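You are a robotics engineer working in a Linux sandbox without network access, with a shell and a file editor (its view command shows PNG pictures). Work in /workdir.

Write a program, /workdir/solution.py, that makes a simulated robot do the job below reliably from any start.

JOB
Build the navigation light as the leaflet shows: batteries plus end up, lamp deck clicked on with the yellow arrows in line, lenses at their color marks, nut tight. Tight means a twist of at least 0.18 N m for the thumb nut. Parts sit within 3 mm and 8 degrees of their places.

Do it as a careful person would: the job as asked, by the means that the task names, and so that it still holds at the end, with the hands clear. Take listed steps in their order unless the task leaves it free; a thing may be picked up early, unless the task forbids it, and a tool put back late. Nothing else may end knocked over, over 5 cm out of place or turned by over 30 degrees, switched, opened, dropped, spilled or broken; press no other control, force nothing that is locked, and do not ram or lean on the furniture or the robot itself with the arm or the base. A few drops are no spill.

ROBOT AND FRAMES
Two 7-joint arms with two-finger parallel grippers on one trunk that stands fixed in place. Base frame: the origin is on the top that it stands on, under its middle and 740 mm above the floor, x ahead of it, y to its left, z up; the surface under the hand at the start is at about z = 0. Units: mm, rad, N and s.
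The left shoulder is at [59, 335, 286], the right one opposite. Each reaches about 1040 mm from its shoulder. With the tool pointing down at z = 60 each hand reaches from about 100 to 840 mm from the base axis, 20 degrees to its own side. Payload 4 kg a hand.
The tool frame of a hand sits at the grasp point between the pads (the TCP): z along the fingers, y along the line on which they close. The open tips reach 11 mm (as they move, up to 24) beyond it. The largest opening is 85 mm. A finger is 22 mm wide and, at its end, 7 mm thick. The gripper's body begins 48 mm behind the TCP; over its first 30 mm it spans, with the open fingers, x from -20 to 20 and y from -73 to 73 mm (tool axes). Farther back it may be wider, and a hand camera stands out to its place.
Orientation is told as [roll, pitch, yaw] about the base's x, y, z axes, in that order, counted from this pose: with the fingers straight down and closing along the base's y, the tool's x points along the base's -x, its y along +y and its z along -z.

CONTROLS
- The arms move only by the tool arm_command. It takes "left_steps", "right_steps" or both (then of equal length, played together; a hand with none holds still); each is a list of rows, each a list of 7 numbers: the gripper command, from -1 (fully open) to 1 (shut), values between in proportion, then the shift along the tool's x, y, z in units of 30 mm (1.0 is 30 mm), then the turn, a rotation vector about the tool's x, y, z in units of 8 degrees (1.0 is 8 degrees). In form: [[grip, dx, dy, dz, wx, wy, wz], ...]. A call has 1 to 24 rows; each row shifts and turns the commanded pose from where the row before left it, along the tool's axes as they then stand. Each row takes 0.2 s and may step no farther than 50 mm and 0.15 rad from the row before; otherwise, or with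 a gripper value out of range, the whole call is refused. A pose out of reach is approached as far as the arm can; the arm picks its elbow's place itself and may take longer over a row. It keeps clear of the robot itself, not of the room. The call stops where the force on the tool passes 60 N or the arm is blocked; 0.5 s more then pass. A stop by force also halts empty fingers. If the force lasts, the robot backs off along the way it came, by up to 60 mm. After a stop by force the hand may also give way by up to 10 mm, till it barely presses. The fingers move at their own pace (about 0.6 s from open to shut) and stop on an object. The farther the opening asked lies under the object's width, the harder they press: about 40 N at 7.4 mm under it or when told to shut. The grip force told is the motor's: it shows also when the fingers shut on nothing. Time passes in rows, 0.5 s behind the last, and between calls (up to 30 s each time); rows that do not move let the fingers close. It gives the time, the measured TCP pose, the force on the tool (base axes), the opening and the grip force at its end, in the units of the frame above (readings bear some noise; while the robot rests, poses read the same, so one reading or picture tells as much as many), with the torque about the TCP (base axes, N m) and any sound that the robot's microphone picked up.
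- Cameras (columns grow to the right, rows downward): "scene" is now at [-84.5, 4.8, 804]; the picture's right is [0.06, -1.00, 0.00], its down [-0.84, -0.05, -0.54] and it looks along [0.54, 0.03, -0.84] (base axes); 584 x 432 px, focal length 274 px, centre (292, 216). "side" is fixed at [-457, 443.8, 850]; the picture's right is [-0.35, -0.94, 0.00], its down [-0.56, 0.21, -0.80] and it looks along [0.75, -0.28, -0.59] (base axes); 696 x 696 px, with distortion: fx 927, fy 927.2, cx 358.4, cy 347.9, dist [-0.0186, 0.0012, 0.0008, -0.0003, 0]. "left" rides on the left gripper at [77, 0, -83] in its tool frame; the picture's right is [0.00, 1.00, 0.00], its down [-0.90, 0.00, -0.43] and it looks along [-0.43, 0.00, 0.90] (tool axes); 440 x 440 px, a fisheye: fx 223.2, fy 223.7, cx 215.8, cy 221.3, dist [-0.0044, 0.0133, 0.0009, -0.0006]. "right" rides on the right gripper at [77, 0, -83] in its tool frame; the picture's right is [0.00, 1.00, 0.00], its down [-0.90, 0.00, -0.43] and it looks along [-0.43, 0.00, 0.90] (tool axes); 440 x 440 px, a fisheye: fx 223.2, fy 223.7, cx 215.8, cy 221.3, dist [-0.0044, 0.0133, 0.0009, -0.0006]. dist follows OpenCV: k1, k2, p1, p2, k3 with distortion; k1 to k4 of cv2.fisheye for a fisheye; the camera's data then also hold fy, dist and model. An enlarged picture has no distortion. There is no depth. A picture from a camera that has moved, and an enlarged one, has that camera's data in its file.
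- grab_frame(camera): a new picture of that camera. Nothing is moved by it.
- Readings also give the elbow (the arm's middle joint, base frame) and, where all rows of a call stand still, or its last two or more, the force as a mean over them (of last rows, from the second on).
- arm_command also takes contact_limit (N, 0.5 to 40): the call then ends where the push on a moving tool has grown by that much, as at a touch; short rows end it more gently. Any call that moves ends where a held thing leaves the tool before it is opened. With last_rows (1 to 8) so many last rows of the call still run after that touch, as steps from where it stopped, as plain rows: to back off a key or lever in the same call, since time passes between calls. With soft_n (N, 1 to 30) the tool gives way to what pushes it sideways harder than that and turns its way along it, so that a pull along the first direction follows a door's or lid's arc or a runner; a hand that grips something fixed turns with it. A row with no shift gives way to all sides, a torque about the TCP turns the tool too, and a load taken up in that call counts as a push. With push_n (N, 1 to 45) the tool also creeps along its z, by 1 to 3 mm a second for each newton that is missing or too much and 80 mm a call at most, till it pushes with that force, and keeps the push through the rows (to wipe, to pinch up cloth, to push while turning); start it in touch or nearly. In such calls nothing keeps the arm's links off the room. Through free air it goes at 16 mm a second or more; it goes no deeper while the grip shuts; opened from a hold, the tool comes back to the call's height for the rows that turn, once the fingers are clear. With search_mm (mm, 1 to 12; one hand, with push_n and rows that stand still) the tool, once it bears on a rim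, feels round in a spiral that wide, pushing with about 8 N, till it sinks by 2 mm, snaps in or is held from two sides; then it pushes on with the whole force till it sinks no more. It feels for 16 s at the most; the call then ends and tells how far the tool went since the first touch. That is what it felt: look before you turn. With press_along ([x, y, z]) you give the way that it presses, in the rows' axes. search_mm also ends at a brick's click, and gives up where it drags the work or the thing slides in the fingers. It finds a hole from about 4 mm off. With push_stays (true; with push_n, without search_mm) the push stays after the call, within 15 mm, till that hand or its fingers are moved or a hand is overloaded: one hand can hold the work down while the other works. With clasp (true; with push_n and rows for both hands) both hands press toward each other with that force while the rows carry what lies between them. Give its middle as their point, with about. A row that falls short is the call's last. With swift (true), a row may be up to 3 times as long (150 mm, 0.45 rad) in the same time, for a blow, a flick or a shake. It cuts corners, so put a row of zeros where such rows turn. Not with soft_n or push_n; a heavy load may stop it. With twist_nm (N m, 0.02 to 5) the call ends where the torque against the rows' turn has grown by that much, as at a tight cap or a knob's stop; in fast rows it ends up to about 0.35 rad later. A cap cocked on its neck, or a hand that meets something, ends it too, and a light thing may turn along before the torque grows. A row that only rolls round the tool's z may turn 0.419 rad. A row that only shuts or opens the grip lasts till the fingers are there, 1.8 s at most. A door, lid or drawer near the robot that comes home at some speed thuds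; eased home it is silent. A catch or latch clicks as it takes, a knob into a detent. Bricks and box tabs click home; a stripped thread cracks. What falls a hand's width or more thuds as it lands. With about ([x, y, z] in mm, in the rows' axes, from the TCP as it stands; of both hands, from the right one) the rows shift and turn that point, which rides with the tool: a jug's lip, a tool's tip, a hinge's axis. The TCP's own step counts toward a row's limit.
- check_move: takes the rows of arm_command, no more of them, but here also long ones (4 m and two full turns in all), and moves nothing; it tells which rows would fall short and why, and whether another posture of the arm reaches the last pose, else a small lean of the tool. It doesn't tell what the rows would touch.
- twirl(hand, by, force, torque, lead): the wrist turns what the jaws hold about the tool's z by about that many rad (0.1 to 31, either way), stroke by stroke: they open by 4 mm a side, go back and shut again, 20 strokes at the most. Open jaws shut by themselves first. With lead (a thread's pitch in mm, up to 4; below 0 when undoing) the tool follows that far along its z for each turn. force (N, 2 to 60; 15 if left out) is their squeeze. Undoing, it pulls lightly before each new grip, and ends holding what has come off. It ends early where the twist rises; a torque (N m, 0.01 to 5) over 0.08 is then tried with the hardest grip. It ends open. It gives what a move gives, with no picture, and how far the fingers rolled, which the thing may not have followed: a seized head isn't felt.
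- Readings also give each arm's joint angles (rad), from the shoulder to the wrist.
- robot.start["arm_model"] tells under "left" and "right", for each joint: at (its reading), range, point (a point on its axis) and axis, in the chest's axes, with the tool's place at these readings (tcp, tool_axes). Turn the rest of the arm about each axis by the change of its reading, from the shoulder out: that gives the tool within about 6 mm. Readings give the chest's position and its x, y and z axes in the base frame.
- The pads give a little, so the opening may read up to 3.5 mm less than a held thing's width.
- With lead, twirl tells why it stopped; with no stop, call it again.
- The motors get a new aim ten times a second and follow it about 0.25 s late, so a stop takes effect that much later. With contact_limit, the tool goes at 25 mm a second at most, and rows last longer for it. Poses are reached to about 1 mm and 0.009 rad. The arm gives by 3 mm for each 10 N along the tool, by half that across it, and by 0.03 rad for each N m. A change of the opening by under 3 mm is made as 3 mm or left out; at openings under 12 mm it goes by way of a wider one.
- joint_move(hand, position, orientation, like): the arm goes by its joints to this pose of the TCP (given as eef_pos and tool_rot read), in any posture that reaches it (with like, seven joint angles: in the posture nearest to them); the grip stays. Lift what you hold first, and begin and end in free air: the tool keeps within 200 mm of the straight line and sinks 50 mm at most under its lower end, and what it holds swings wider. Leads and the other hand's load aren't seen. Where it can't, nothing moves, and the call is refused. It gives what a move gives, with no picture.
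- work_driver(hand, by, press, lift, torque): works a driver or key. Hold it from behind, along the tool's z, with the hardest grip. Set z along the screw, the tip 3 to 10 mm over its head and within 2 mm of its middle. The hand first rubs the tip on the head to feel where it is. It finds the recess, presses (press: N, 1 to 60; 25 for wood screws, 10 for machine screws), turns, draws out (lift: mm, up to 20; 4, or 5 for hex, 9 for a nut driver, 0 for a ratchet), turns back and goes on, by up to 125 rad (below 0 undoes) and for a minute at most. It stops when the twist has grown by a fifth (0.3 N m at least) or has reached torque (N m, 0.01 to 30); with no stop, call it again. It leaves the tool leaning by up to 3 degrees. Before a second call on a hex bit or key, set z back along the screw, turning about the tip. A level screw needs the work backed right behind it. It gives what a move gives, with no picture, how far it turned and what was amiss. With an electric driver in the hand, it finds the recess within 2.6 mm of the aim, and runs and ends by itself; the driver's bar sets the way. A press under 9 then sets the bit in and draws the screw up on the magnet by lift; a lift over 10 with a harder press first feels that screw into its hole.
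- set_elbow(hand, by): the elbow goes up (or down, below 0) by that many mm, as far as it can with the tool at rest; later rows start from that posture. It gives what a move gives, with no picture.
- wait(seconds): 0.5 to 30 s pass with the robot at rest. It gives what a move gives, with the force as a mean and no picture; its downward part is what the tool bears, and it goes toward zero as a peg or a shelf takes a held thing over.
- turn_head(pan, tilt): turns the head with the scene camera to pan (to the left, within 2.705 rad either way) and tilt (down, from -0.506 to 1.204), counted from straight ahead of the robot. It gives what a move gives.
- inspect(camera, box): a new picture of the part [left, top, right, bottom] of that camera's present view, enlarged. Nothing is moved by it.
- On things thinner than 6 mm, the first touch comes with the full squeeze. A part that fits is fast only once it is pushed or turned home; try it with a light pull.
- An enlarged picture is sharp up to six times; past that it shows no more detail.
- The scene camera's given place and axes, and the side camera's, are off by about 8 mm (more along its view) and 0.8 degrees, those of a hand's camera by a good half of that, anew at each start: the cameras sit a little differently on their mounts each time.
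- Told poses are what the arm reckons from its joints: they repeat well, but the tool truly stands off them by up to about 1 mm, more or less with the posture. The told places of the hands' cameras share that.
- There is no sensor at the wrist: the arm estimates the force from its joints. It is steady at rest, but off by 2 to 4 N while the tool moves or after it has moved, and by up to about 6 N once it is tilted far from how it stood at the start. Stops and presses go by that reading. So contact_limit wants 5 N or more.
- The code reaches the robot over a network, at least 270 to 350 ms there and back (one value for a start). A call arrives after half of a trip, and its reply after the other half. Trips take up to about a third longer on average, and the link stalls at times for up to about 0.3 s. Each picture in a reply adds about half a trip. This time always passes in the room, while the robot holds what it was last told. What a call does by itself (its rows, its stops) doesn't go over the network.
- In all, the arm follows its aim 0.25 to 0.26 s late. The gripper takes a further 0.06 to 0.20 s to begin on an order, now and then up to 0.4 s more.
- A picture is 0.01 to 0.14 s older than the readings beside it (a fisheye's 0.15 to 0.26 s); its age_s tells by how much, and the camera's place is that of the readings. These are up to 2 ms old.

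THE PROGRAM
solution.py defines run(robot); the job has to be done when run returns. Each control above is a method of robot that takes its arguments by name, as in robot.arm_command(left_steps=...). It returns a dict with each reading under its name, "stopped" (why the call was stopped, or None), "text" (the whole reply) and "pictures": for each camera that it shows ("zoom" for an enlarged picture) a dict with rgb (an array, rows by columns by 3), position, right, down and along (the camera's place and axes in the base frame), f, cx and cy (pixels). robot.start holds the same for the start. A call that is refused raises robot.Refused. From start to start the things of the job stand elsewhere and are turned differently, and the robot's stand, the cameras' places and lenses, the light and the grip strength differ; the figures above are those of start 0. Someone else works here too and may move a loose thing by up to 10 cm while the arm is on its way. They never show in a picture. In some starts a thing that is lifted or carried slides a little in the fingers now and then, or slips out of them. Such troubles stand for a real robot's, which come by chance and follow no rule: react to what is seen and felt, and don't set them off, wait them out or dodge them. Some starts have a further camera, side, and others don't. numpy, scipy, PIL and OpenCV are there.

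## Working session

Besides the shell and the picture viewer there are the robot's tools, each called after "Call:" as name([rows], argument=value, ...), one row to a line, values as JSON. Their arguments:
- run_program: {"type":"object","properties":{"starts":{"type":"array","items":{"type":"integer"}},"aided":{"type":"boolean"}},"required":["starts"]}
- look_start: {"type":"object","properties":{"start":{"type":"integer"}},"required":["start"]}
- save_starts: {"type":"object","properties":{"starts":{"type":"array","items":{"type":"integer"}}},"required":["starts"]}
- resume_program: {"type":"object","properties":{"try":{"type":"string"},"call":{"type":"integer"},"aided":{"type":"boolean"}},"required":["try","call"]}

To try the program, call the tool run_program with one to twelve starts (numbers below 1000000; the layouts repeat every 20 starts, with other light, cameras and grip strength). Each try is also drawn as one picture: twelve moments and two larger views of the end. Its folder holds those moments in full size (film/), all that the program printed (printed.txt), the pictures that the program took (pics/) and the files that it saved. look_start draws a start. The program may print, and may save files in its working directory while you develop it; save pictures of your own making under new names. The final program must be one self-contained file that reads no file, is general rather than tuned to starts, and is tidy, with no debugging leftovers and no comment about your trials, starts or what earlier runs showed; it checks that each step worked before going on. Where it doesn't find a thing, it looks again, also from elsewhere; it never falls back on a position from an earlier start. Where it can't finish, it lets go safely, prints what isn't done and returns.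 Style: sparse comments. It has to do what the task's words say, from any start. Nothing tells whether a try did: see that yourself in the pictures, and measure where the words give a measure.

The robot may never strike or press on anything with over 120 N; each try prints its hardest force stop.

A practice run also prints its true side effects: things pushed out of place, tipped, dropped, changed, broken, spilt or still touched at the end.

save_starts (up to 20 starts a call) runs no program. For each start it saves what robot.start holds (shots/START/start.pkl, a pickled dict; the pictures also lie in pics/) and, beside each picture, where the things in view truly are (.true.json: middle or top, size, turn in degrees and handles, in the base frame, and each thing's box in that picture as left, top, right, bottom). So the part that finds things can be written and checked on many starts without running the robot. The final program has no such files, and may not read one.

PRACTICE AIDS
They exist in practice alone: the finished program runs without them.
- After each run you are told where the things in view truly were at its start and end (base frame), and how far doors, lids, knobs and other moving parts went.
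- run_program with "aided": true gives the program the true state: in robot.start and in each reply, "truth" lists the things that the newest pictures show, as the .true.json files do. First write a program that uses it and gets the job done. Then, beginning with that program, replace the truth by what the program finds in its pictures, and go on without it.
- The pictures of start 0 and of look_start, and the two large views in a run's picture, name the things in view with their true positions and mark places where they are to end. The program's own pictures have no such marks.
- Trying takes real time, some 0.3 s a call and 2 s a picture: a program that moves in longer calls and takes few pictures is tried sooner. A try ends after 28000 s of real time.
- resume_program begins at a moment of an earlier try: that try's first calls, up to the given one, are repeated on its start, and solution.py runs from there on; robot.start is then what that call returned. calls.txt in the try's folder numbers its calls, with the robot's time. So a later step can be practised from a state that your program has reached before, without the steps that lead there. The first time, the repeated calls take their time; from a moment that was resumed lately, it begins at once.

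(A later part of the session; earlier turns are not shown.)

```bash
cd /workdir && ls && wc -l src/*.py dev/*.py && cat src/a_base.py src/b_arm.py
```

```text
__pycache__
dev
m.png
m2.png
mk.py
mk.sh
mont.py
pics
runs
shots
solution.py
src
src_old1
start0
    72 src/a_base.py
   132 src/b_arm.py
   187 src/c_shape.py
   293 src/d_vision.py
   251 src/e_rig.py
   195 src/f_bench.py
   280 src/g_hands.py
   190 src/h_job.py
    43 dev/bundle.py
    16 dev/col.py
    11 dev/col2.py
    11 dev/d1.py
    25 dev/d2.py
    16 dev/d3.py
     9 dev/d4.py
     9 dev/d5.py
    63 dev/dbg.py
    48 dev/dims.py
     5 dev/ed.py
    16 dev/kin.py
    27 dev/m1.py
    45 dev/meas.py
     2 dev/model.py
    23 dev/opt.py
    19 dev/t1.py
    16 dev/t2.py
    14 dev/t3.py
     7 dev/t4.py
    15 dev/t5.py
    14 dev/t6.py
    10 dev/t7.py
     8 dev/t8.py
     6 dev/t9.py
    13 dev/top.py
    23 dev/v.py
    23 dev/x1.py
    17 dev/x10.py
    18 dev/x2.py
    30 dev/x3.py
    25 dev/x4.py
    31 dev/x5.py
    31 dev/x6.py
    18 dev/x7.py
    42 dev/x8.py
    29 dev/x9.py
   112 dev/xlib.py
    19 dev/y1.py
    17 dev/y2.py
  2526 total
"""Builds the navigation light: batteries, seal ring, lamp deck, lamp ring, lenses, lid, thumb nut.

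Lengths are in mm and angles in rad. Poses are 4 x 4 matrices in the base frame.
"""
import warnings

import cv2
import numpy as np
from scipy.spatial.transform import Rotation

HANDS = ("left", "right")
OTHER = {"left": "right", "right": "left"}
COLOURS = ("table", "dark", "white", "red", "green", "blue", "yellow", "orange", "wood", "steel", "mirror", "led", "hand", "grey", "cell")
DEG = np.pi / 180
UP = np.array([0.0, 0.0, 1.0])


class Setback(Exception):
    """A step did not work; it may be tried again."""


def shift(x=0.0, y=0.0, z=0.0):
    pose = np.eye(4)
    pose[:3, 3] = x, y, z
    return pose


def turn(x=0.0, y=0.0, z=0.0):
    pose = np.eye(4)
    pose[:3, :3] = Rotation.from_rotvec([x, y, z]).as_matrix()
    return pose


def inverse(pose):
    return np.linalg.inv(pose)


def apply(pose, points):
    return np.asarray(points, float) @ pose[:3, :3].T + pose[:3, 3]


def unit(v):
    return v / np.maximum(np.linalg.norm(v, axis=-1, keepdims=True), 1e-9)


def wrap(angle):
    return (angle + np.pi) % (2 * np.pi) - np.pi


def heading(v):
    return np.arctan2(v[1], v[0])


def tilt(pose):
    return np.arccos(np.clip(pose[2, 2], -1, 1))


def difference(a, b):
    """Distance and angle between two poses."""
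    return np.linalg.norm(a[:3, 3] - b[:3, 3]), Rotation.from_matrix(a[:3, :3].T @ b[:3, :3]).magnitude()


def circle(count):
    return np.arange(count) * 2 * np.pi / count


def polar(radius, angle):
    return radius * np.stack([np.cos(angle), np.sin(angle)], -1)


DOWN = turn(y=np.pi)


# ---------------------------------------------------------------- arms and free space

def tip_reach(opening):
    """How far the fingertips stand beyond the TCP at this opening."""
    sine = 0.649 - (85 - opening) / 114.3
    return min(24.0, 11 + 57.15 * (np.sqrt(1 - sine ** 2) - 0.761))


def hand_balls(opening):
    """The hand as balls (x, y, z, radius) in the tool frame."""
    tip, half = tip_reach(opening), opening / 2
    balls = [(0, 0, z, 39) for z in (-115, -155, -195, -235, -275)] + [(81, 0, -90, 20), (-52, 0, -93, 22)]
    for side in (-1, 1):
        knuckle, link = np.array([half + 14, tip - 47]), np.array([49 + opening / 10, -58])
        balls += [(62, 25 * side, -143, 24), (0, 18 * side, -69, 21), (0, side * link[0], link[1], 16),
                  (0, side * knuckle[0], knuckle[1], 14),
                  (0, side * (knuckle[0] + link[0]) / 2, (knuckle[1] + link[1]) / 2, 15)]
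        balls += [(x, side * (half + 3.3), tip - 3.5, 3.5) for x in (-7, 0, 7)]
        balls += [(x, side * (half + 6.5), tip - z, 6.5) for x in (-4.5, 4.5) for z in (13, 23, 33)]
    return np.array(balls, float)


def trunk_balls():
    foot = [(0, 0, 25, 52), (0, 0, 65, 45), (50, 0, 100, 30), (10, 0, 100, 34), (-55, 0, 100, 38)]
    pole = [(-160 * s, 0, 100 + 650 * s, 27) for s in np.linspace(0.05, 1, 17)]
    return np.array(foot + pole + [(-130, 0, 800, 85)], float)


class Arm:
    """Kinematics of one arm, for many postures at once."""

    def __init__(self, model, chest):
        self.at = np.array(model["at"])
        self.low, self.high = np.array(model["range"]).T
        self.points = np.array(model["point"]) + chest
        self.axes = unit(np.array(model["axis"]))
        self.tool = shift(*(np.array(model["tcp"]) + chest))
        self.tool[:3, :3] = Rotation.from_matrix(np.array(model["tool_axes"]).T).as_matrix()
        self.column = np.array([(*self.points[0, :2], z, 50) for z in (30, 100, 170, 230)])

    def chain(self, q):
        """Joint points, joint axes and tool pose."""
        rot, pos = np.tile(np.eye(3), (len(q), 1, 1)), np.zeros((len(q), 3))
        points, axes = [], []
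        for i, (point, axis) in enumerate(zip(self.points, self.axes)):
            points.append(rot @ point + pos)
            axes.append(rot @ axis)
            cross = np.cross(np.eye(3), axis)
            angle = (q[:, i] - self.at[i])[:, None, None]
            rot = rot @ (np.eye(3) + np.sin(angle) * cross + (1 - np.cos(angle)) * (cross @ cross))
            pos = points[-1] - rot @ point
        tool = np.tile(np.eye(4), (len(q), 1, 1))
        tool[:, :3, :3], tool[:, :3, 3] = rot, pos
        return np.stack(points, 1), np.stack(axes, 1), tool @ self.tool

    def seed(self, poses, swivel):
        wrist = poses[:, :3, 3] - 310 * poses[:, :3, 2] - self.points[1]
        q = np.tile([0, 0.4, 0, 1.7, 0, 1.0, 0], (len(poses), 1))
        q[:, 2] = swivel
        q[:, 0] = np.arctan2(wrist[:, 1], wrist[:, 0]) * self.axes[0, 2] + 0.8 * q[:, 2]
        axes = np.swapaxes(self.chain(q)[2][:, :3, :3], 1, 2) @ poses[:, :3, :3]
        roll = np.arctan2(axes[:, 1, 0] - axes[:, 0, 1], axes[:, 0, 0] + axes[:, 1, 1])
        q[:, 6] = roll * np.sign(self.axes[6] @ self.tool[:3, 2])
        return q

    def solve(self, poses, seeds):
        """Postures for these poses, with the third joint as seeded, and their distance from the joints' ends."""
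        q, error = seeds.copy(), np.ones(len(seeds))
        for _ in range(30):
            busy = error > 2e-4
            if not busy.any():
                break
            points, axes, tool = self.chain(q[busy])
            spin = Rotation.from_matrix(poses[busy, :3, :3] @ np.swapaxes(tool[:, :3, :3], 1, 2)).as_rotvec()
            miss = np.c_[(poses[busy, :3, 3] - tool[:, :3, 3]) / 300, spin]
            error[busy] = np.linalg.norm(miss, axis=1)
            jacobian = np.concatenate([np.cross(axes, tool[:, None, :3, 3] - points) / 300, axes], 2)
            jacobian[:, 2] = 0
            normal = np.swapaxes(jacobian, 1, 2) @ jacobian + 1e-3 * np.eye(6)
            step = (jacobian @ np.linalg.solve(normal, miss[..., None]))[..., 0]
            q[busy] += step / np.maximum(1, np.abs(step).max(1, keepdims=True) / 0.5)
        q = wrap(q)
        slack = np.minimum(q - self.low, self.high - q)
        slack[:, 3] = np.minimum(slack[:, 3], q[:, 3] - 0.25)
        return q, np.where(error < 2e-3, slack.min(1), -1)

    def balls(self, q, hand):
        """Ball centres and radii: eight for the shoulder and upper arm, then the rest, the hand last."""
        points, axes, tool = self.chain(q)
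        shoulder, elbow, wrist = points[:, 1], points[:, 3], points[:, 5]
        links = [(shoulder + s * axes[:, 1], 52) for s in (-28, 28)]
        links += [(shoulder + s * (elbow - shoulder), 48) for s in np.linspace(0.15, 0.85, 6)]
        links += [(elbow + s * axes[:, 3], 52) for s in (-28, 28)]
        links += [(elbow + s * (wrist - elbow), 43) for s in (0.2, 0.4, 0.6, 0.8)]
        links += [(wrist + s * axes[:, 5], 42) for s in (-20, 20)]
        in_hand = np.einsum("nij,mj->nmi", tool[:, :3, :3], hand[:, :3]) + tool[:, None, :3, 3]
        centres = np.concatenate([np.stack([c for c, _ in links], 1), in_hand], 1)
        return centres, np.r_[[r for _, r in links], hand[:, 3]]


def ball_gap(centres, radii, others, other_radii):
    apart = np.linalg.norm(centres[:, :, None] - others[..., None, :, :], axis=3)
    return (apart - radii[:, None] - other_radii).min((1, 2))


class Room:
    """What the arms have to keep clear of, apart from the parts."""

    def __init__(self):
        self.low = np.array([-130.0, -445.0])
        self.high = np.array([620.0, 445.0])
        self.leaflet = None
        self.trunk = trunk_balls()

    def admit(self, place):
        """The table goes on for a good hand's width round every part."""
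        self.low = np.minimum(self.low, place[:2] - 115)
        self.high = np.maximum(self.high, place[:2] + 115)

    def gap(self, centres, radii):
        border = np.minimum(centres[..., :2] - self.low, self.high - centres[..., :2])
        border[..., 0] += np.maximum(centres[..., 2] - 400, 0)
        gap = border.min(2) + 15
        if self.leaflet is None:
            gap = np.minimum(gap, np.hypot(np.maximum(280 - centres[..., 0], 0), np.maximum(centres[..., 2] - 270, 0)))
        else:
            x, y, z = np.moveaxis(apply(inverse(self.leaflet), centres), 2, 0)
            across = np.maximum.reduce([0.892 * x + 0.453 * z, z - 265, -195 - x])
            gap = np.minimum(gap, np.hypot(np.maximum(across, 0), np.maximum(np.abs(y) - 210, 0)))
        return (gap - radii).min(1)
```

```bash
cd /workdir && cat src/c_shape.py src/d_vision.py
```

```text
# ---------------------------------------------------------------- shapes

def chord(eye, rays, x, y, radius):
    """Where rays enter and leave an upright cylinder."""
    offset = eye[:2] - (x, y)
    square = np.maximum((rays[:, :2] ** 2).sum(1), 1e-12)
    middle = -(rays[:, :2] @ offset) / square
    spread = middle ** 2 - (offset @ offset - radius ** 2) / square
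    half = np.where(spread > 0, np.sqrt(np.abs(spread)), -1.0)
    return middle - half, middle + half


class Solid:
    """A flat figure drawn out along z: a convex polygon, or a disc or sector with round bores."""

    def __init__(self, colour, low, high, radius=0.0, bore=0.0, at=(0, 0), span=0.0, corners=(), holes=()):
        self.colour, self.low, self.high = COLOURS.index(colour), low, high
        self.radius, self.at, self.span = radius, np.array(at, float), span or np.pi
        self.bores = list(holes) + ([(*at, bore)] if bore else [])
        self.planes = [(UP, high), (-UP, -low)]
        self.corners = np.array(corners, float).reshape(-1, 2)
        sides = list(zip(self.corners, np.roll(self.corners, -1, 0)))
        if span:
            ends = polar(1, np.array([-span, span]))
            sides = [(bore * ends[0], radius * ends[0]), (radius * ends[1], bore * ends[1])]
            self.corners = np.vstack(sides)
        points, tangents = [], []
        for a, b in sides:
            normal = np.array([b[1] - a[1], a[0] - b[0], 0])
            self.planes.append((normal, normal[:2] @ a))
            points.append(a + spaced(np.linalg.norm(b - a))[:, None] * (b - a))
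            tangents.append(np.tile(unit(b - a), (len(points[-1]), 1)))
        for x, y, r in self.bores + ([(*at, radius)] if radius else []):
            angles = (2 * spaced(2 * self.span * r + 15) - 1) * self.span
            points.append(polar(r, angles) + (x, y))
            tangents.append(polar(1, angles + np.pi / 2))
        self.loop = np.c_[np.vstack(points), np.vstack(tangents)]
        self.hull = np.vstack([np.insert(self.loop[:, :2], 2, z, axis=1) for z in (low, high)])
        self.mark = high - low < 0.3

    def depth(self, eye, rays):
        near, far = np.zeros(len(rays)), np.full(len(rays), np.inf)
        for normal, offset in self.planes:
            slope = rays @ normal + 1e-12
            crossing = (offset - eye @ normal) / slope
            near = np.where(slope < 0, np.maximum(near, crossing), near)
            far = np.where(slope > 0, np.minimum(far, crossing), far)
        if self.radius:
            enter, leave = chord(eye, rays, *self.at, self.radius)
            near, far = np.maximum(near, enter), np.minimum(far, leave)
        for bore in self.bores:
            enter, leave = chord(eye, rays, *bore)
            near = np.where((near > enter) & (near < leave), leave, near)
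        return np.where(near < far, near, np.inf)

    def edges(self, eye):
        """Rows of a point and its tangent, on the rims and on the outline as seen from eye."""
        levels = (self.high, self.low) if self.high - self.low > 1 else (self.high,)
        rows = [np.insert(self.loop, [2, 4], [z, 0], axis=1) for z in levels]
        posts, toward = list(self.corners), eye[:2] - self.at
        if 0 < self.radius < np.linalg.norm(toward):
            angles = heading(toward) + np.array([-1, 1]) * np.arccos(self.radius / np.linalg.norm(toward))
            posts += list(self.at + polar(self.radius, angles[np.abs(wrap(angles)) <= self.span]))
        if self.high - self.low > 3:
            rows += [[(*post, z, 0, 0, 1) for z in self.low + spaced(self.high - self.low) * (self.high - self.low)]
                     for post in posts]
        return np.vstack(rows)


class Placed:
    """A solid at a pose within a larger shape."""

    def __init__(self, solid, pose):
        self.solid, self.pose, self.back = solid, pose, inverse(pose)
        self.colour, self.mark, self.hull = solid.colour, solid.mark, apply(pose, solid.hull)

    def depth(self, eye, rays):
        return self.solid.depth(apply(self.back, eye), rays @ self.pose[:3, :3])

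    def edges(self, eye):
        rows = self.solid.edges(apply(self.back, eye))
        return np.c_[apply(self.pose, rows[:, :3]), rows[:, 3:] @ self.pose[:3, :3].T]


def spaced(length):
    count = int(length / 2.5) + 1
    return (np.arange(count) + 0.5) / count


def box(x0, x1, y0, y1):
    return [(x0, y0), (x1, y0), (x1, y1), (x0, y1)]


def cast(bodies, eye, rays):
    """Depth and colour of what each ray meets first, among bodies of (solids, pose)."""
    nearest, colour = np.full(len(rays), np.inf), np.zeros(len(rays), int)
    for solids, pose in bodies:
        local_eye, local_rays = (eye - pose[:3, 3]) @ pose[:3, :3], rays @ pose[:3, :3]
        for solid in solids:
            depth = solid.depth(local_eye, local_rays)
            colour[depth < nearest] = solid.colour
            nearest = np.minimum(nearest, depth)
    return nearest, colour


def finger_solids(opening):
    tip, half = tip_reach(opening), opening / 2
    solids = [Solid("hand", -130, -46, corners=box(-21, 21, -66, 66))]
    for side in (-1, 1):
        for width, inner, outer, low, high in ((11.6, -0.2, 7.6, tip - 39, tip + 0.6), (10.6, 5, 13.5, tip - 48, tip - 5.5),
                                               (20, 1, 34, -60, tip - 41)):
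            solids.append(Solid("hand", low, high, corners=box(-width, width, *sorted(side * (half + np.array([inner, outer]))))))
    return solids


def ring(radius, levels, count, size, span=0.0):
    angles = np.linspace(-span, span, count) if span else circle(count)
    return [(*polar(radius, angle), z, size) for z in levels for angle in angles]


class Shape:
    """A kind of part, with z along its axis. Its rests are the poses in which it stays on the table."""

    def __init__(self, name, solids, balls, key, area, pitches, turns=1, count=1, ease=1.0):
        self.name, self.solids, self.key, self.area = name, solids, key, area
        self.turns, self.count, self.ease = turns, count, ease
        self.balls = np.array(balls, float)
        self.hull = np.vstack([solid.hull for solid in solids])
        self.centre = (self.hull.min(0) + self.hull.max(0)) / 2
        self.size = np.linalg.norm(self.hull - self.centre, axis=1).max()
        self.rests = [self.resting(turn(y=pitch * DEG)) for pitch in pitches]

    def shown(self, pose):
        """Its solids; without the painted marks when it lies on its side, where its roll isn't known."""
        return [solid for solid in self.solids if pose[2, 2] > 0.5 or not solid.mark]

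    def resting(self, pose):
        """The pose moved so that the part's middle is over the origin and the part is on the table."""
        lowest = apply(pose, self.hull)[:, 2].min() if pose[2, 2] < 1 else 0
        return shift(*-apply(pose, self.centre)[:2], -lowest) @ pose

    def placed_balls(self, pose):
        return np.c_[apply(pose, self.balls[:, :3]), self.balls[:, 3]]

    def joined(self, pieces):
        """This shape with further shapes on it, given with their poses."""
        solids = self.solids + [Placed(solid, pose) for shape, pose in pieces for solid in shape.solids]
        balls = np.vstack([self.balls] + [shape.placed_balls(pose) for shape, pose in pieces])
        return Shape(self.name, solids, balls, self.key, self.area, [0], self.turns)


def lens_shape(colour, span):
    return Shape(colour + " lens", [Solid(colour, 0, 35.8, 27.6, 24.45, span=span)], ring(26, (6, 18, 30), 5, 7, span - 0.15),
                 colour, (70, 2600), (0, 90, -90), turns=24, ease=0.9 if colour == "white" else 1.1)


HOLES = polar(13.8, circle(4) + np.pi / 4)
BASE = Shape("base", [Solid("dark", 0.5, 10, 49.9), Solid("dark", 15.8, 24.2, 30.5),
                      Solid("dark", 24.2, 44, 25.1, holes=[(*hole, 7.5) for hole in HOLES]),
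                      Solid("yellow", 12.7, 12.9, corners=[(34.3, -7.2), (47.2, 0), (34.3, 7.2)])],
             ring(40, [3], 12, 12) + ring(15, [33], 6, 13), "dark", (3500, 13000), [0], turns=36)
BATTERY = Shape("battery", [Solid("blue", 0, 33.1, 7), Solid("yellow", 33.1, 47.5, 7), Solid("steel", 47.5, 48.5, 6.9),
                            Solid("steel", 49.1, 50, 2.5)],
                ring(0, (6, 19, 31, 44), 1, 8), "cell", (50, 1100), (0, 90), count=4, ease=1.2)
SEAL = Shape("seal ring", [Solid("orange", 0, 8, 30.45, 25.6)], ring(28, [4], 16, 6), "orange", (250, 2400), [0])
DECK = Shape("lamp deck", [Solid("dark", 0, 41.7, 30.4, 26.3), Solid("dark", 41.7, 48, 31.5, 28.4),
                           Solid("dark", 42, 42.9, 28), Solid("mirror", 48.7, 49.6, 22.2),
                           Solid("steel", 49.6, 78, 4.5), Solid("steel", 78, 104, 3),
                           Solid("yellow", 49.6, 49.8, corners=[(9, -7.2), (22.4, 0), (9, 7.2)]),
                           Solid("red", 49.6, 49.8, 4.2, at=polar(16, 0.982)),
                           Solid("green", 49.6, 49.8, 4.2, at=polar(16, -0.982))],
             ring(20, (11, 37), 8, 14) + ring(0, (58, 71, 84, 97), 1, 7), "dark", (1200, 5500), (0, 88.5), turns=24)
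LAMP = Shape("lamp ring", [Solid("led", 0, 19.1, 9.1, 5), Solid("white", 19.1, 19.7, 8.9, 5.3)],
             ring(0, [10], 1, 13), "led", (90, 750), (0, 90), ease=0.85)
LENSES = [lens_shape("white", 64.1 * DEG), lens_shape("green", 52.6 * DEG), lens_shape("red", 52.6 * DEG)]
LID = Shape("lid", [Solid("dark", 0, 5.5, 31.6), Solid("dark", 7.6, 16.4, 11.05, 3.5)],
            ring(23, [4], 8, 11) + ring(0, [8], 1, 13), "dark", (1300, 4800), (0, 180))
NUT = Shape("thumb nut", [Solid("yellow", 4.3, 13.8, 12.8), Solid("yellow", 14.4, 15, 12, 3.3), Solid("yellow", 0, 4.3, 7, 3.3)],
            ring(0, [8], 1, 15), "yellow", (200, 1000), (0, 180, 90))
BLOCK = Shape("cell block", [Solid("wood", 0, 18, corners=box(-80, 80, -22, 22), holes=[(x, 0, 7.5) for x in (-57, -19, 19, 57)])],
              [(x, y, 7, 15) for x in np.linspace(-69, 69, 7) for y in (-11, 11)], "wood", (2500, 12000), [0], turns=24)
LEAFLET = [Solid("white", -210, 210, corners=[(0, 0), (-135, 265), (-193, 0)])]
TRUNK = [Solid("hand", 0, 60, 48), Solid("hand", 60, 120, corners=box(-80, 70, -26, 26)),
         Solid("hand", 0, 330, 45, at=(60, 335)), Solid("hand", 0, 330, 45, at=(60, -335))]
SHAPES = [BLOCK, BASE, DECK, LID, SEAL, *LENSES, BATTERY, NUT, LAMP]


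# ---------------------------------------------------------------- seeing

ON_TABLE = np.array([30, 30, 0.02, 1e-4, 1e-4, 0.5])


def camera_pose(frame):
    pose = shift(*frame["position"])
    pose[:3, :3] = Rotation.from_matrix(np.array([frame["right"], frame["down"], frame["along"]]).T).as_matrix()
    return pose


def ramp(value, start, end):
    return np.clip((value - start) / (end - start), 0, 1)


def chroma(rgb):
    """Red and blue against green, and their blend that is the same in sun and shade."""
    logs = np.log(cv2.GaussianBlur(rgb.astype(np.float32), (0, 0), 0.9) + 3)
    red, blue = logs[..., 0] - logs[..., 1], logs[..., 2] - logs[..., 1]
    return red, blue, 0.5 * red + 0.85 * blue


def table_tint(rgb):
    """The chroma of the green table top, which shows the camera's colour cast."""
    red, blue, blend = chroma(rgb)
    lit = (rgb[..., 1] > 45) & (rgb[..., 1] < 235)
    counts, bins = np.histogram(blend[lit], 60, (-0.3, 0.06))
    counts = np.convolve(counts, np.hanning(9), "same")
    peaks = np.flatnonzero((counts >= np.roll(counts, 1)) & (counts >= np.roll(counts, -1)) & (counts >= 0.3 * counts.max()))
    table = lit & (np.abs(blend - bins[peaks[0]]) < 0.025)
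    return np.median(red[table]), np.median(blue[table])


class View:
    """A pinhole picture, with the share that each colour has in each pixel."""

    def __init__(self, frame, mount, tint, bodies=()):
        self.told, self.mount, self.bodies = camera_pose(frame), mount, list(bodies)
        self.f, self.middle = frame["f"], np.array([frame["cx"], frame["cy"]]) - 0.5
        self.rgb = frame["rgb"]  # dbg
        r, g, b = np.moveaxis(cv2.GaussianBlur(frame["rgb"].astype(np.float32), (0, 0), 0.8), 2, 0)
        self.size = np.array(g.shape[::-1])
        self.features = np.dstack([(r + 2 * g + b) / 4, 1.5 * (r - g), 1.5 * (b - g)])
        red, blue, _ = chroma(frame["rgb"])
        red, blue = red - tint[0], blue - tint[1]
        blend, hue, depth = 0.5 * red + 0.85 * blue, np.arctan2(blue, red) / DEG, np.hypot(red, blue)

        def band(low, high, least):
            return ramp(hue, low - 3, low + 3) * ramp(hue, high + 3, high - 3) * ramp(depth, 0.75 * least, 1.25 * least)

        share = {"red": band(-18, 16, 0.4), "orange": band(-50, -20, 0.58), "yellow": band(-105, -55, 0.3),
                 "green": band(-172, -132, 0.3), "blue": band(122, 168, 0.22),
                 "wood": band(-56, -24, 0.25) * ramp(depth, 0.75, 0.55)}
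        pale = 1 - np.clip(sum(share.values()), 0, 1)
        grey = pale * np.maximum(ramp(blend, 0.035, 0.07), ramp(g, 22, 14)) * ramp(depth, 0.4, 0.3)
        table = pale * (1 - grey) * ramp(blend, -0.14, -0.08) * ramp(depth, 0.35, 0.25)
        around = [cv2.blur(image, (91, 91)) for image in (table * g + 0.02 * np.median(g), table + 0.02)]
        light = g * around[1] / np.maximum(around[0], 1e-3)
        share.update(table=table, grey=grey, steel=grey, hand=grey, mirror=grey + table, dark=grey * ramp(light, 1.5, 1.1),
                     white=grey * ramp(light, 0.5, 0.85))
        share["led"] = np.minimum(grey + share["yellow"] + share["wood"] + pale * ramp(red, 0.06, 0.12) * ramp(light, 1.05, 1.25), 1)
        share["blue"] = share["blue"] + grey * ramp(hue, 70, 105) * ramp(depth, 0.08, 0.14)
        share["cell"] = share["blue"] + share["yellow"]
        self.share = np.array([share[colour] for colour in COLOURS], np.float32)

    @property
    def pose(self):
        return self.told @ self.mount

    def project(self, points):
        local = apply(inverse(self.pose), points)
        return self.f * local[..., :2] / np.maximum(local[..., 2:], 1) + self.middle

    def rays(self, pixels):
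        return unit(np.insert((pixels - self.middle) / self.f, 2, 1, axis=-1) @ self.pose[:3, :3].T)

    def ground(self, pixel, height):
        ray = self.rays(np.array(pixel, float))
        return self.pose[:3, 3] + ray * (height - self.pose[2, 3]) / min(ray[2], -0.05)

    def scale(self, point):
        """Pixels per mm at this point."""
        return self.f / max(apply(inverse(self.pose), point)[2], 1)

    def shows(self, pixels, margin=1):
        return np.all((pixels >= margin) & (pixels < self.size - 1 - margin), axis=-1)

    def colour(self, colours, pixels):
        u, v = np.moveaxis(np.clip(np.rint(pixels), 0, self.size - 1).astype(int), -1, 0)
        return self.share[colours, v, u]

    def cover(self, shape, pose, others=()):
        """A grid of pixels over a part, with the colour that it gives each (0 beside it, -1 where it is hidden)."""
        hull = self.project(apply(pose, shape.hull))
        stride = max(np.sqrt(np.prod(np.ptp(hull, axis=0))) / 28, 1)
        low, high = np.maximum(hull.min(0) - 4 * stride, -stride), np.minimum(hull.max(0) + 4 * stride, self.size)
        pixels = np.dstack(np.meshgrid(*[np.arange(a, max(a + 1, b), stride) for a, b in zip(low, high)]))
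        eye, rays = self.pose[:3, 3], self.rays(pixels.reshape(-1, 2))
        depth, colours = cast([(shape.shown(pose), pose)], eye, rays)
        limit = np.minimum(depth, np.linalg.norm(apply(pose, shape.centre) - eye))
        colours[cast(self.bodies + list(others), eye, rays)[0] < limit - 0.3] = -1
        return pixels, colours.reshape(pixels.shape[:2])

    def likeness(self, pixels, colours, moves=np.zeros(2)):
        """How well a cover, moved by so many pixels, matches the picture: its own colours, and the table's round it."""
        colours = np.where(self.shows(pixels), colours, -1)
        inside = colours > 0
        halo = (cv2.dilate(inside.astype(np.uint8), np.ones((7, 7), np.uint8)) > 0) & (colours == 0)
        weights = np.bincount(colours[inside])[colours[inside]] ** -0.5
        own = self.colour(colours[inside], pixels[inside] + moves[..., None, :]) @ weights / max(weights.sum(), 4)
        return own, self.colour(0, pixels[halo] + moves[..., None, :]).sum(-1) / max(halo.sum(), 10)

    def marks(self, shape, pose, others=()):
        """How much of the painted marks is seen in their places, less how much is missed there."""
        eye, total = self.pose[:3, 3], 0.0
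        for mark in (solid for solid in shape.shown(pose) if solid.mark):
            points = apply(pose, (mark.hull[::2] + mark.hull.mean(0)) / 2)
            pixels = self.project(points)
            depth = cast([(shape.solids, pose)] + self.bodies + list(others), eye, unit(points - eye))[0]
            seen = self.shows(pixels) & (depth > np.linalg.norm(points - eye, axis=1) - 1)
            total += (seen * (2 * self.colour(mark.colour, pixels) - 1)).mean()
        return total

    def edges(self, solids, pose, others, reach):
        """Model edge points, their normals in the picture, and how far and how clearly an edge is seen beside each."""
        eye = self.pose[:3, 3]
        rows = np.vstack([solid.edges(apply(inverse(pose), eye)) for solid in solids])
        points = apply(pose, rows[:, :3])
        pixels = self.project(points)
        along = self.project(points + 0.1 * rows[:, 3:] @ pose[:3, :3].T) - pixels
        normals = unit(along)[:, ::-1] * (1, -1)
        scale = self.scale(points.mean(0))
        probes = self.rays(pixels + np.array([0, -2.0, 2.0])[:, None, None] * normals).reshape(-1, 3)
        own, own_colour = cast([(solids, pose)], eye, probes)
        rest, rest_colour = cast(self.bodies + list(others), eye, probes)
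        distance = np.linalg.norm(points - eye, axis=1)
        seen = self.shows(pixels, 3) & (own.reshape(3, -1)[0] > distance - 0.5) & (rest.reshape(3, -1).min(0) > distance - 1)
        _, before, after = np.where(own < rest, own_colour, rest_colour).reshape(3, -1)[:, seen, None]
        points, pixels, normals = points[seen], pixels[seen], normals[seen]
        length = np.minimum(np.linalg.norm(along[seen], axis=1) / (0.07 * scale), 1)
        if len(points) == 0:
            return points, normals, length, length, length
        reach = np.clip(reach * scale, 1.5, 45)
        steps = np.arange(-int(2 * reach) - 2, int(2 * reach) + 3) / 2
        path = pixels[:, None] + steps[:, None] * normals[:, None]
        profile = sum(cv2.remap(self.features, (path + side * normals[:, None, ::-1] * (1, -1)).astype(np.float32), None,
                                cv2.INTER_LINEAR, borderMode=cv2.BORDER_REPLICATE) for side in (-1.5, 0, 1.5)) / 3
        slope = np.linalg.norm(profile[:, 2:] - profile[:, :-2], axis=2)
        path, steps, aside = path[:, 2:-2], steps[2:-2], 2.2 * normals[:, None]
        change = (self.colour(before, path - aside) - self.colour(before, path + aside)
                  + self.colour(after, path + aside) - self.colour(after, path - aside))
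        greys = [COLOURS.index(colour) for colour in ("dark", "steel", "mirror", "hand")]
        plain = (before == after) | (np.isin(before, greys) & np.isin(after, greys))
        inner = 0.5 * np.maximum(self.colour(before, path - aside) * self.colour(after, path + aside), 0.2)
        peak = (slope[:, 1:-1] >= slope[:, :-2]) & (slope[:, 1:-1] >= slope[:, 2:])
        strength = peak * np.where(plain, inner, 0.1 + 0.9 * ramp(change, 0.1, 0.9)) * slope[:, 1:-1] / (slope[:, 1:-1] + 5)
        row, best = np.arange(len(points)), np.argmax(strength * np.exp(-0.5 * (steps / reach) ** 2), axis=1)
        low, mid, high = (slope[row, best + k] for k in range(3))
        offset = steps[best] + 0.25 * np.clip((low - high) / np.minimum(low - 2 * mid + high, -1e-3), -1, 1)
        return points, normals, offset, strength[row, best] * length, np.where(plain[:, 0], 0.4, 0.8) * length


def twist(vector):
    return shift(*vector[:3]) @ turn(*vector[3:])


def fit(solids, pose, views, spread=ON_TABLE, reach=4.0, others=(), frame=None, mount_spread=None):
    """Moves a part onto its edges in the views; gives the pose and the share of the edges that are found there.

    It may shift and turn along the axes of frame, by about spread. With mount_spread the views' camera is set right too.
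    """
    frame = shift(*pose[:3, 3]) if frame is None else frame
    start, mount, moves = inverse(frame) @ pose, views[0].mount, np.zeros(12)
    prior = np.diag(np.r_[spread, np.full(6, 1e-6) if mount_spread is None else mount_spread] ** -2.0)
    quality = 0.0
    for reach in [r for r in (12, 8, 5.5, 4, 2.7, 1.8, 1.2, 0.8, 0.6) if r <= reach]:
        rows, misses, weights, found, wanted = [], [], [], 0.0, 1e-6
        for view in views:
            points, normals, offsets, strengths, ideal = view.edges(solids, pose, others, reach)
            seen = apply(inverse(view.pose), points)
            pull = np.c_[normals, -(normals * seen[:, :2]).sum(1) / seen[:, 2]]
            on_part = pull @ view.pose[:3, :3].T @ frame[:3, :3]
            arms = apply(inverse(frame), points) - moves[:3]
            rows.append(np.c_[on_part, np.cross(arms, on_part), -pull, -np.cross(seen, pull)])
            misses.append(offsets * seen[:, 2] / view.f)
            blur = 0.25 + 0.6 * seen[:, 2] / view.f
            weights.append(strengths / blur ** 2 / 4)
            found += (strengths * (np.abs(misses[-1]) < 1.3 * blur)).sum()
            wanted += ideal.sum()
        rows, misses, weights = np.vstack(rows), np.concatenate(misses), np.concatenate(weights)
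        step, quality = np.zeros(12), found / wanted
        for _ in range(4):
            trust = weights / (1 + ((misses - rows @ step) / (0.3 * reach)) ** 2)
            step = np.linalg.solve(rows.T @ (trust[:, None] * rows) + prior, rows.T @ (trust * misses) - prior @ moves)
        moves += step
        pose = frame @ twist(moves[:6]) @ start
        if mount_spread is not None:
            for view in views:
                view.mount = mount @ twist(moves[6:])
    return pose, quality


def patches(view, shape):
    """Pixels at which a part of this shape may have its middle."""
    if shape.key == "dark":
        room = cv2.distanceTransform(cv2.medianBlur((view.share[0] < 0.5).astype(np.uint8), 5), cv2.DIST_L2, 5)
        room = cv2.GaussianBlur(room, (0, 0), 2)
        dark = cv2.blur(view.share[COLOURS.index("dark")], (25, 25)) > 0.3
        middles = np.argwhere((room >= cv2.dilate(room, np.ones((15, 15)))) & (room > 8) & dark)[:, ::-1]
        areas = np.pi * room[middles[:, 1], middles[:, 0]] ** 2
    else:
        mask = (view.share[COLOURS.index(shape.key)] > 0.5).astype(np.uint8)
        mask = cv2.medianBlur(cv2.morphologyEx(mask, cv2.MORPH_CLOSE, np.ones((5, 5))), 3)
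        _, _, stats, middles = cv2.connectedComponentsWithStats(mask)
        middles, areas = middles[1:], stats[1:, 4]
    kept = []
    for middle, area in zip(middles[areas > 15], areas[areas > 15]):
        place, eye = view.ground(middle, 15), view.pose[:3, 3]
        if shape.area[0] < area / view.scale(place) ** 2 < shape.area[1] and np.hypot(*place[:2]) < 1100:
            if cast(view.bodies, eye, view.rays(middle)[None])[0] > np.linalg.norm(place - eye):
                kept.append(middle)
    return kept[:12]


def rate(view, shape, pose, quality, others=()):
    """A score up to 1 for a fitted part, from its colours, the table round it and its edges."""
    inside, halo = view.likeness(*view.cover(shape, pose, others))
    usual = tilt(pose) < 0.3 or shape is DECK
    return shape.ease * inside * (0.3 + 0.7 * halo) * min(0.2 + 1.2 * quality, 1) * (1 if usual else 0.88)


def detect(view, shape, anyhow=False, others=()):
    """Parts of a shape on the table, as (score, pose). With anyhow, also those that do not stand as they should."""
    found = []
    rests = shape.rests if anyhow or shape is DECK else shape.rests[:1]
    keys = [COLOURS.index(colour) for colour in ("blue", "yellow")] if shape is BATTERY else range(1, len(COLOURS))
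    nearby = np.mgrid[-2:3, -2:3].reshape(2, -1).T * min(0.12 * shape.size, 5)
    for middle in patches(view, shape):
        guesses = []
        for rest in rests:
            height = apply(rest, shape.centre)[2]
            for yaw in circle(shape.turns if abs(rest[2, 2]) > 0.9 else 24):
                pose = shift(*view.ground(middle, height)[:2]) @ turn(z=yaw) @ rest
                pixels, colours = view.cover(shape, pose, others)
                weights = np.isin(colours, keys).astype(np.uint8)
                if weights.any():
                    if shape.key == "dark":
                        weights = cv2.distanceTransform(np.pad(weights, 1), cv2.DIST_L2, 5)[1:-1, 1:-1] ** 4
                    moves = middle - np.tensordot(weights / weights.sum(), pixels) + nearby * view.scale(pose[:3, 3])
                    inside, halo = view.likeness(pixels, colours, moves)
                    scores = inside * (0.3 + 0.7 * halo)
                    move = view.ground(middle + moves[np.argmax(scores)], height) - view.ground(middle, height)
                    guesses.append((scores.max(), shift(*move) @ pose))
        best = (0, None)
        for likeness, pose in sorted(guesses, key=lambda guess: -guess[0])[:4]:
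            if likeness > 0.3 and best[0] < 0.85:
                pose, quality = fit(shape.shown(pose), pose, [view], reach=5.5, others=others, frame=shift(*apply(pose, shape.centre)))
                if view.shows(view.project(apply(pose, shape.hull))).mean() > 0.75:
                    best = max(best, (rate(view, shape, pose, quality, others), pose), key=lambda guess: guess[0])
        if best[0] > 0.3:
            found.append(best)
    return found


def find_leaflet(view):
    """The leaflet's pose, from its three darkest drawings, its blank paper and the table before it; or None."""
    def face(places):
        return np.array([(-0.453 * up, across, 0.892 * up) for across, up in places])

    drawings = [face([(y + dy, up + du) for dy, du in polar(r, circle(6))])
                for y, up, r in ((101, 47, 23), (-101, 35, 15), (-152, 225, 20))]
    paper = face([(y, up) for y in (-195, -150, -50, 0, 45, 160, 195) for up in (12, 45, 78)] + [(130, 285), (195, 285)])
    table = np.array([(12, y, 0) for y in np.linspace(-200, 200, 9)] + [(-12, -225, 0), (-12, 225, 0)])
    grey = view.share[COLOURS.index("grey")]
    light = view.features[..., 0] / np.maximum(cv2.blur(view.features[..., 0], (25, 25)), 1)

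    def score(pose):
        def at(image, points):
            u, v = np.clip(np.rint(view.project(apply(pose, points))), 0, view.size - 1).astype(int).T
            return image[v, u]
        dark = np.prod([ramp(at(light, points), 0.95, 0.6).mean() + 0.1 for points in drawings]) ** (1 / 3)
        return dark * (at(grey, paper) * ramp(at(light, paper), 0.8, 1)).mean() * at(view.share[0], table).mean()

    _, _, stats, middles = cv2.connectedComponentsWithStats(((light < 0.7) & (grey > 0.5)).astype(np.uint8))
    discs = [view.ground(middle, 42) for middle, area in zip(middles, stats[:, 4]) if 40 < area < 1500]
    poses = [shift(*disc[:2]) @ turn(z=yaw) @ shift(21, -101) for disc in discs if np.hypot(*disc[:2]) < 1100 for yaw in circle(72)]
    pose = max(poses, key=score, default=np.eye(4))
    for step in (8, 4, 2):
        pose = max((pose @ shift(x, y) @ turn(z=yaw / 300) for x in (0, -step, step) for y in (0, -step, step)
                    for yaw in (0, -step, step)), key=score)
    return pose if score(pose) > 0.4 else None
```

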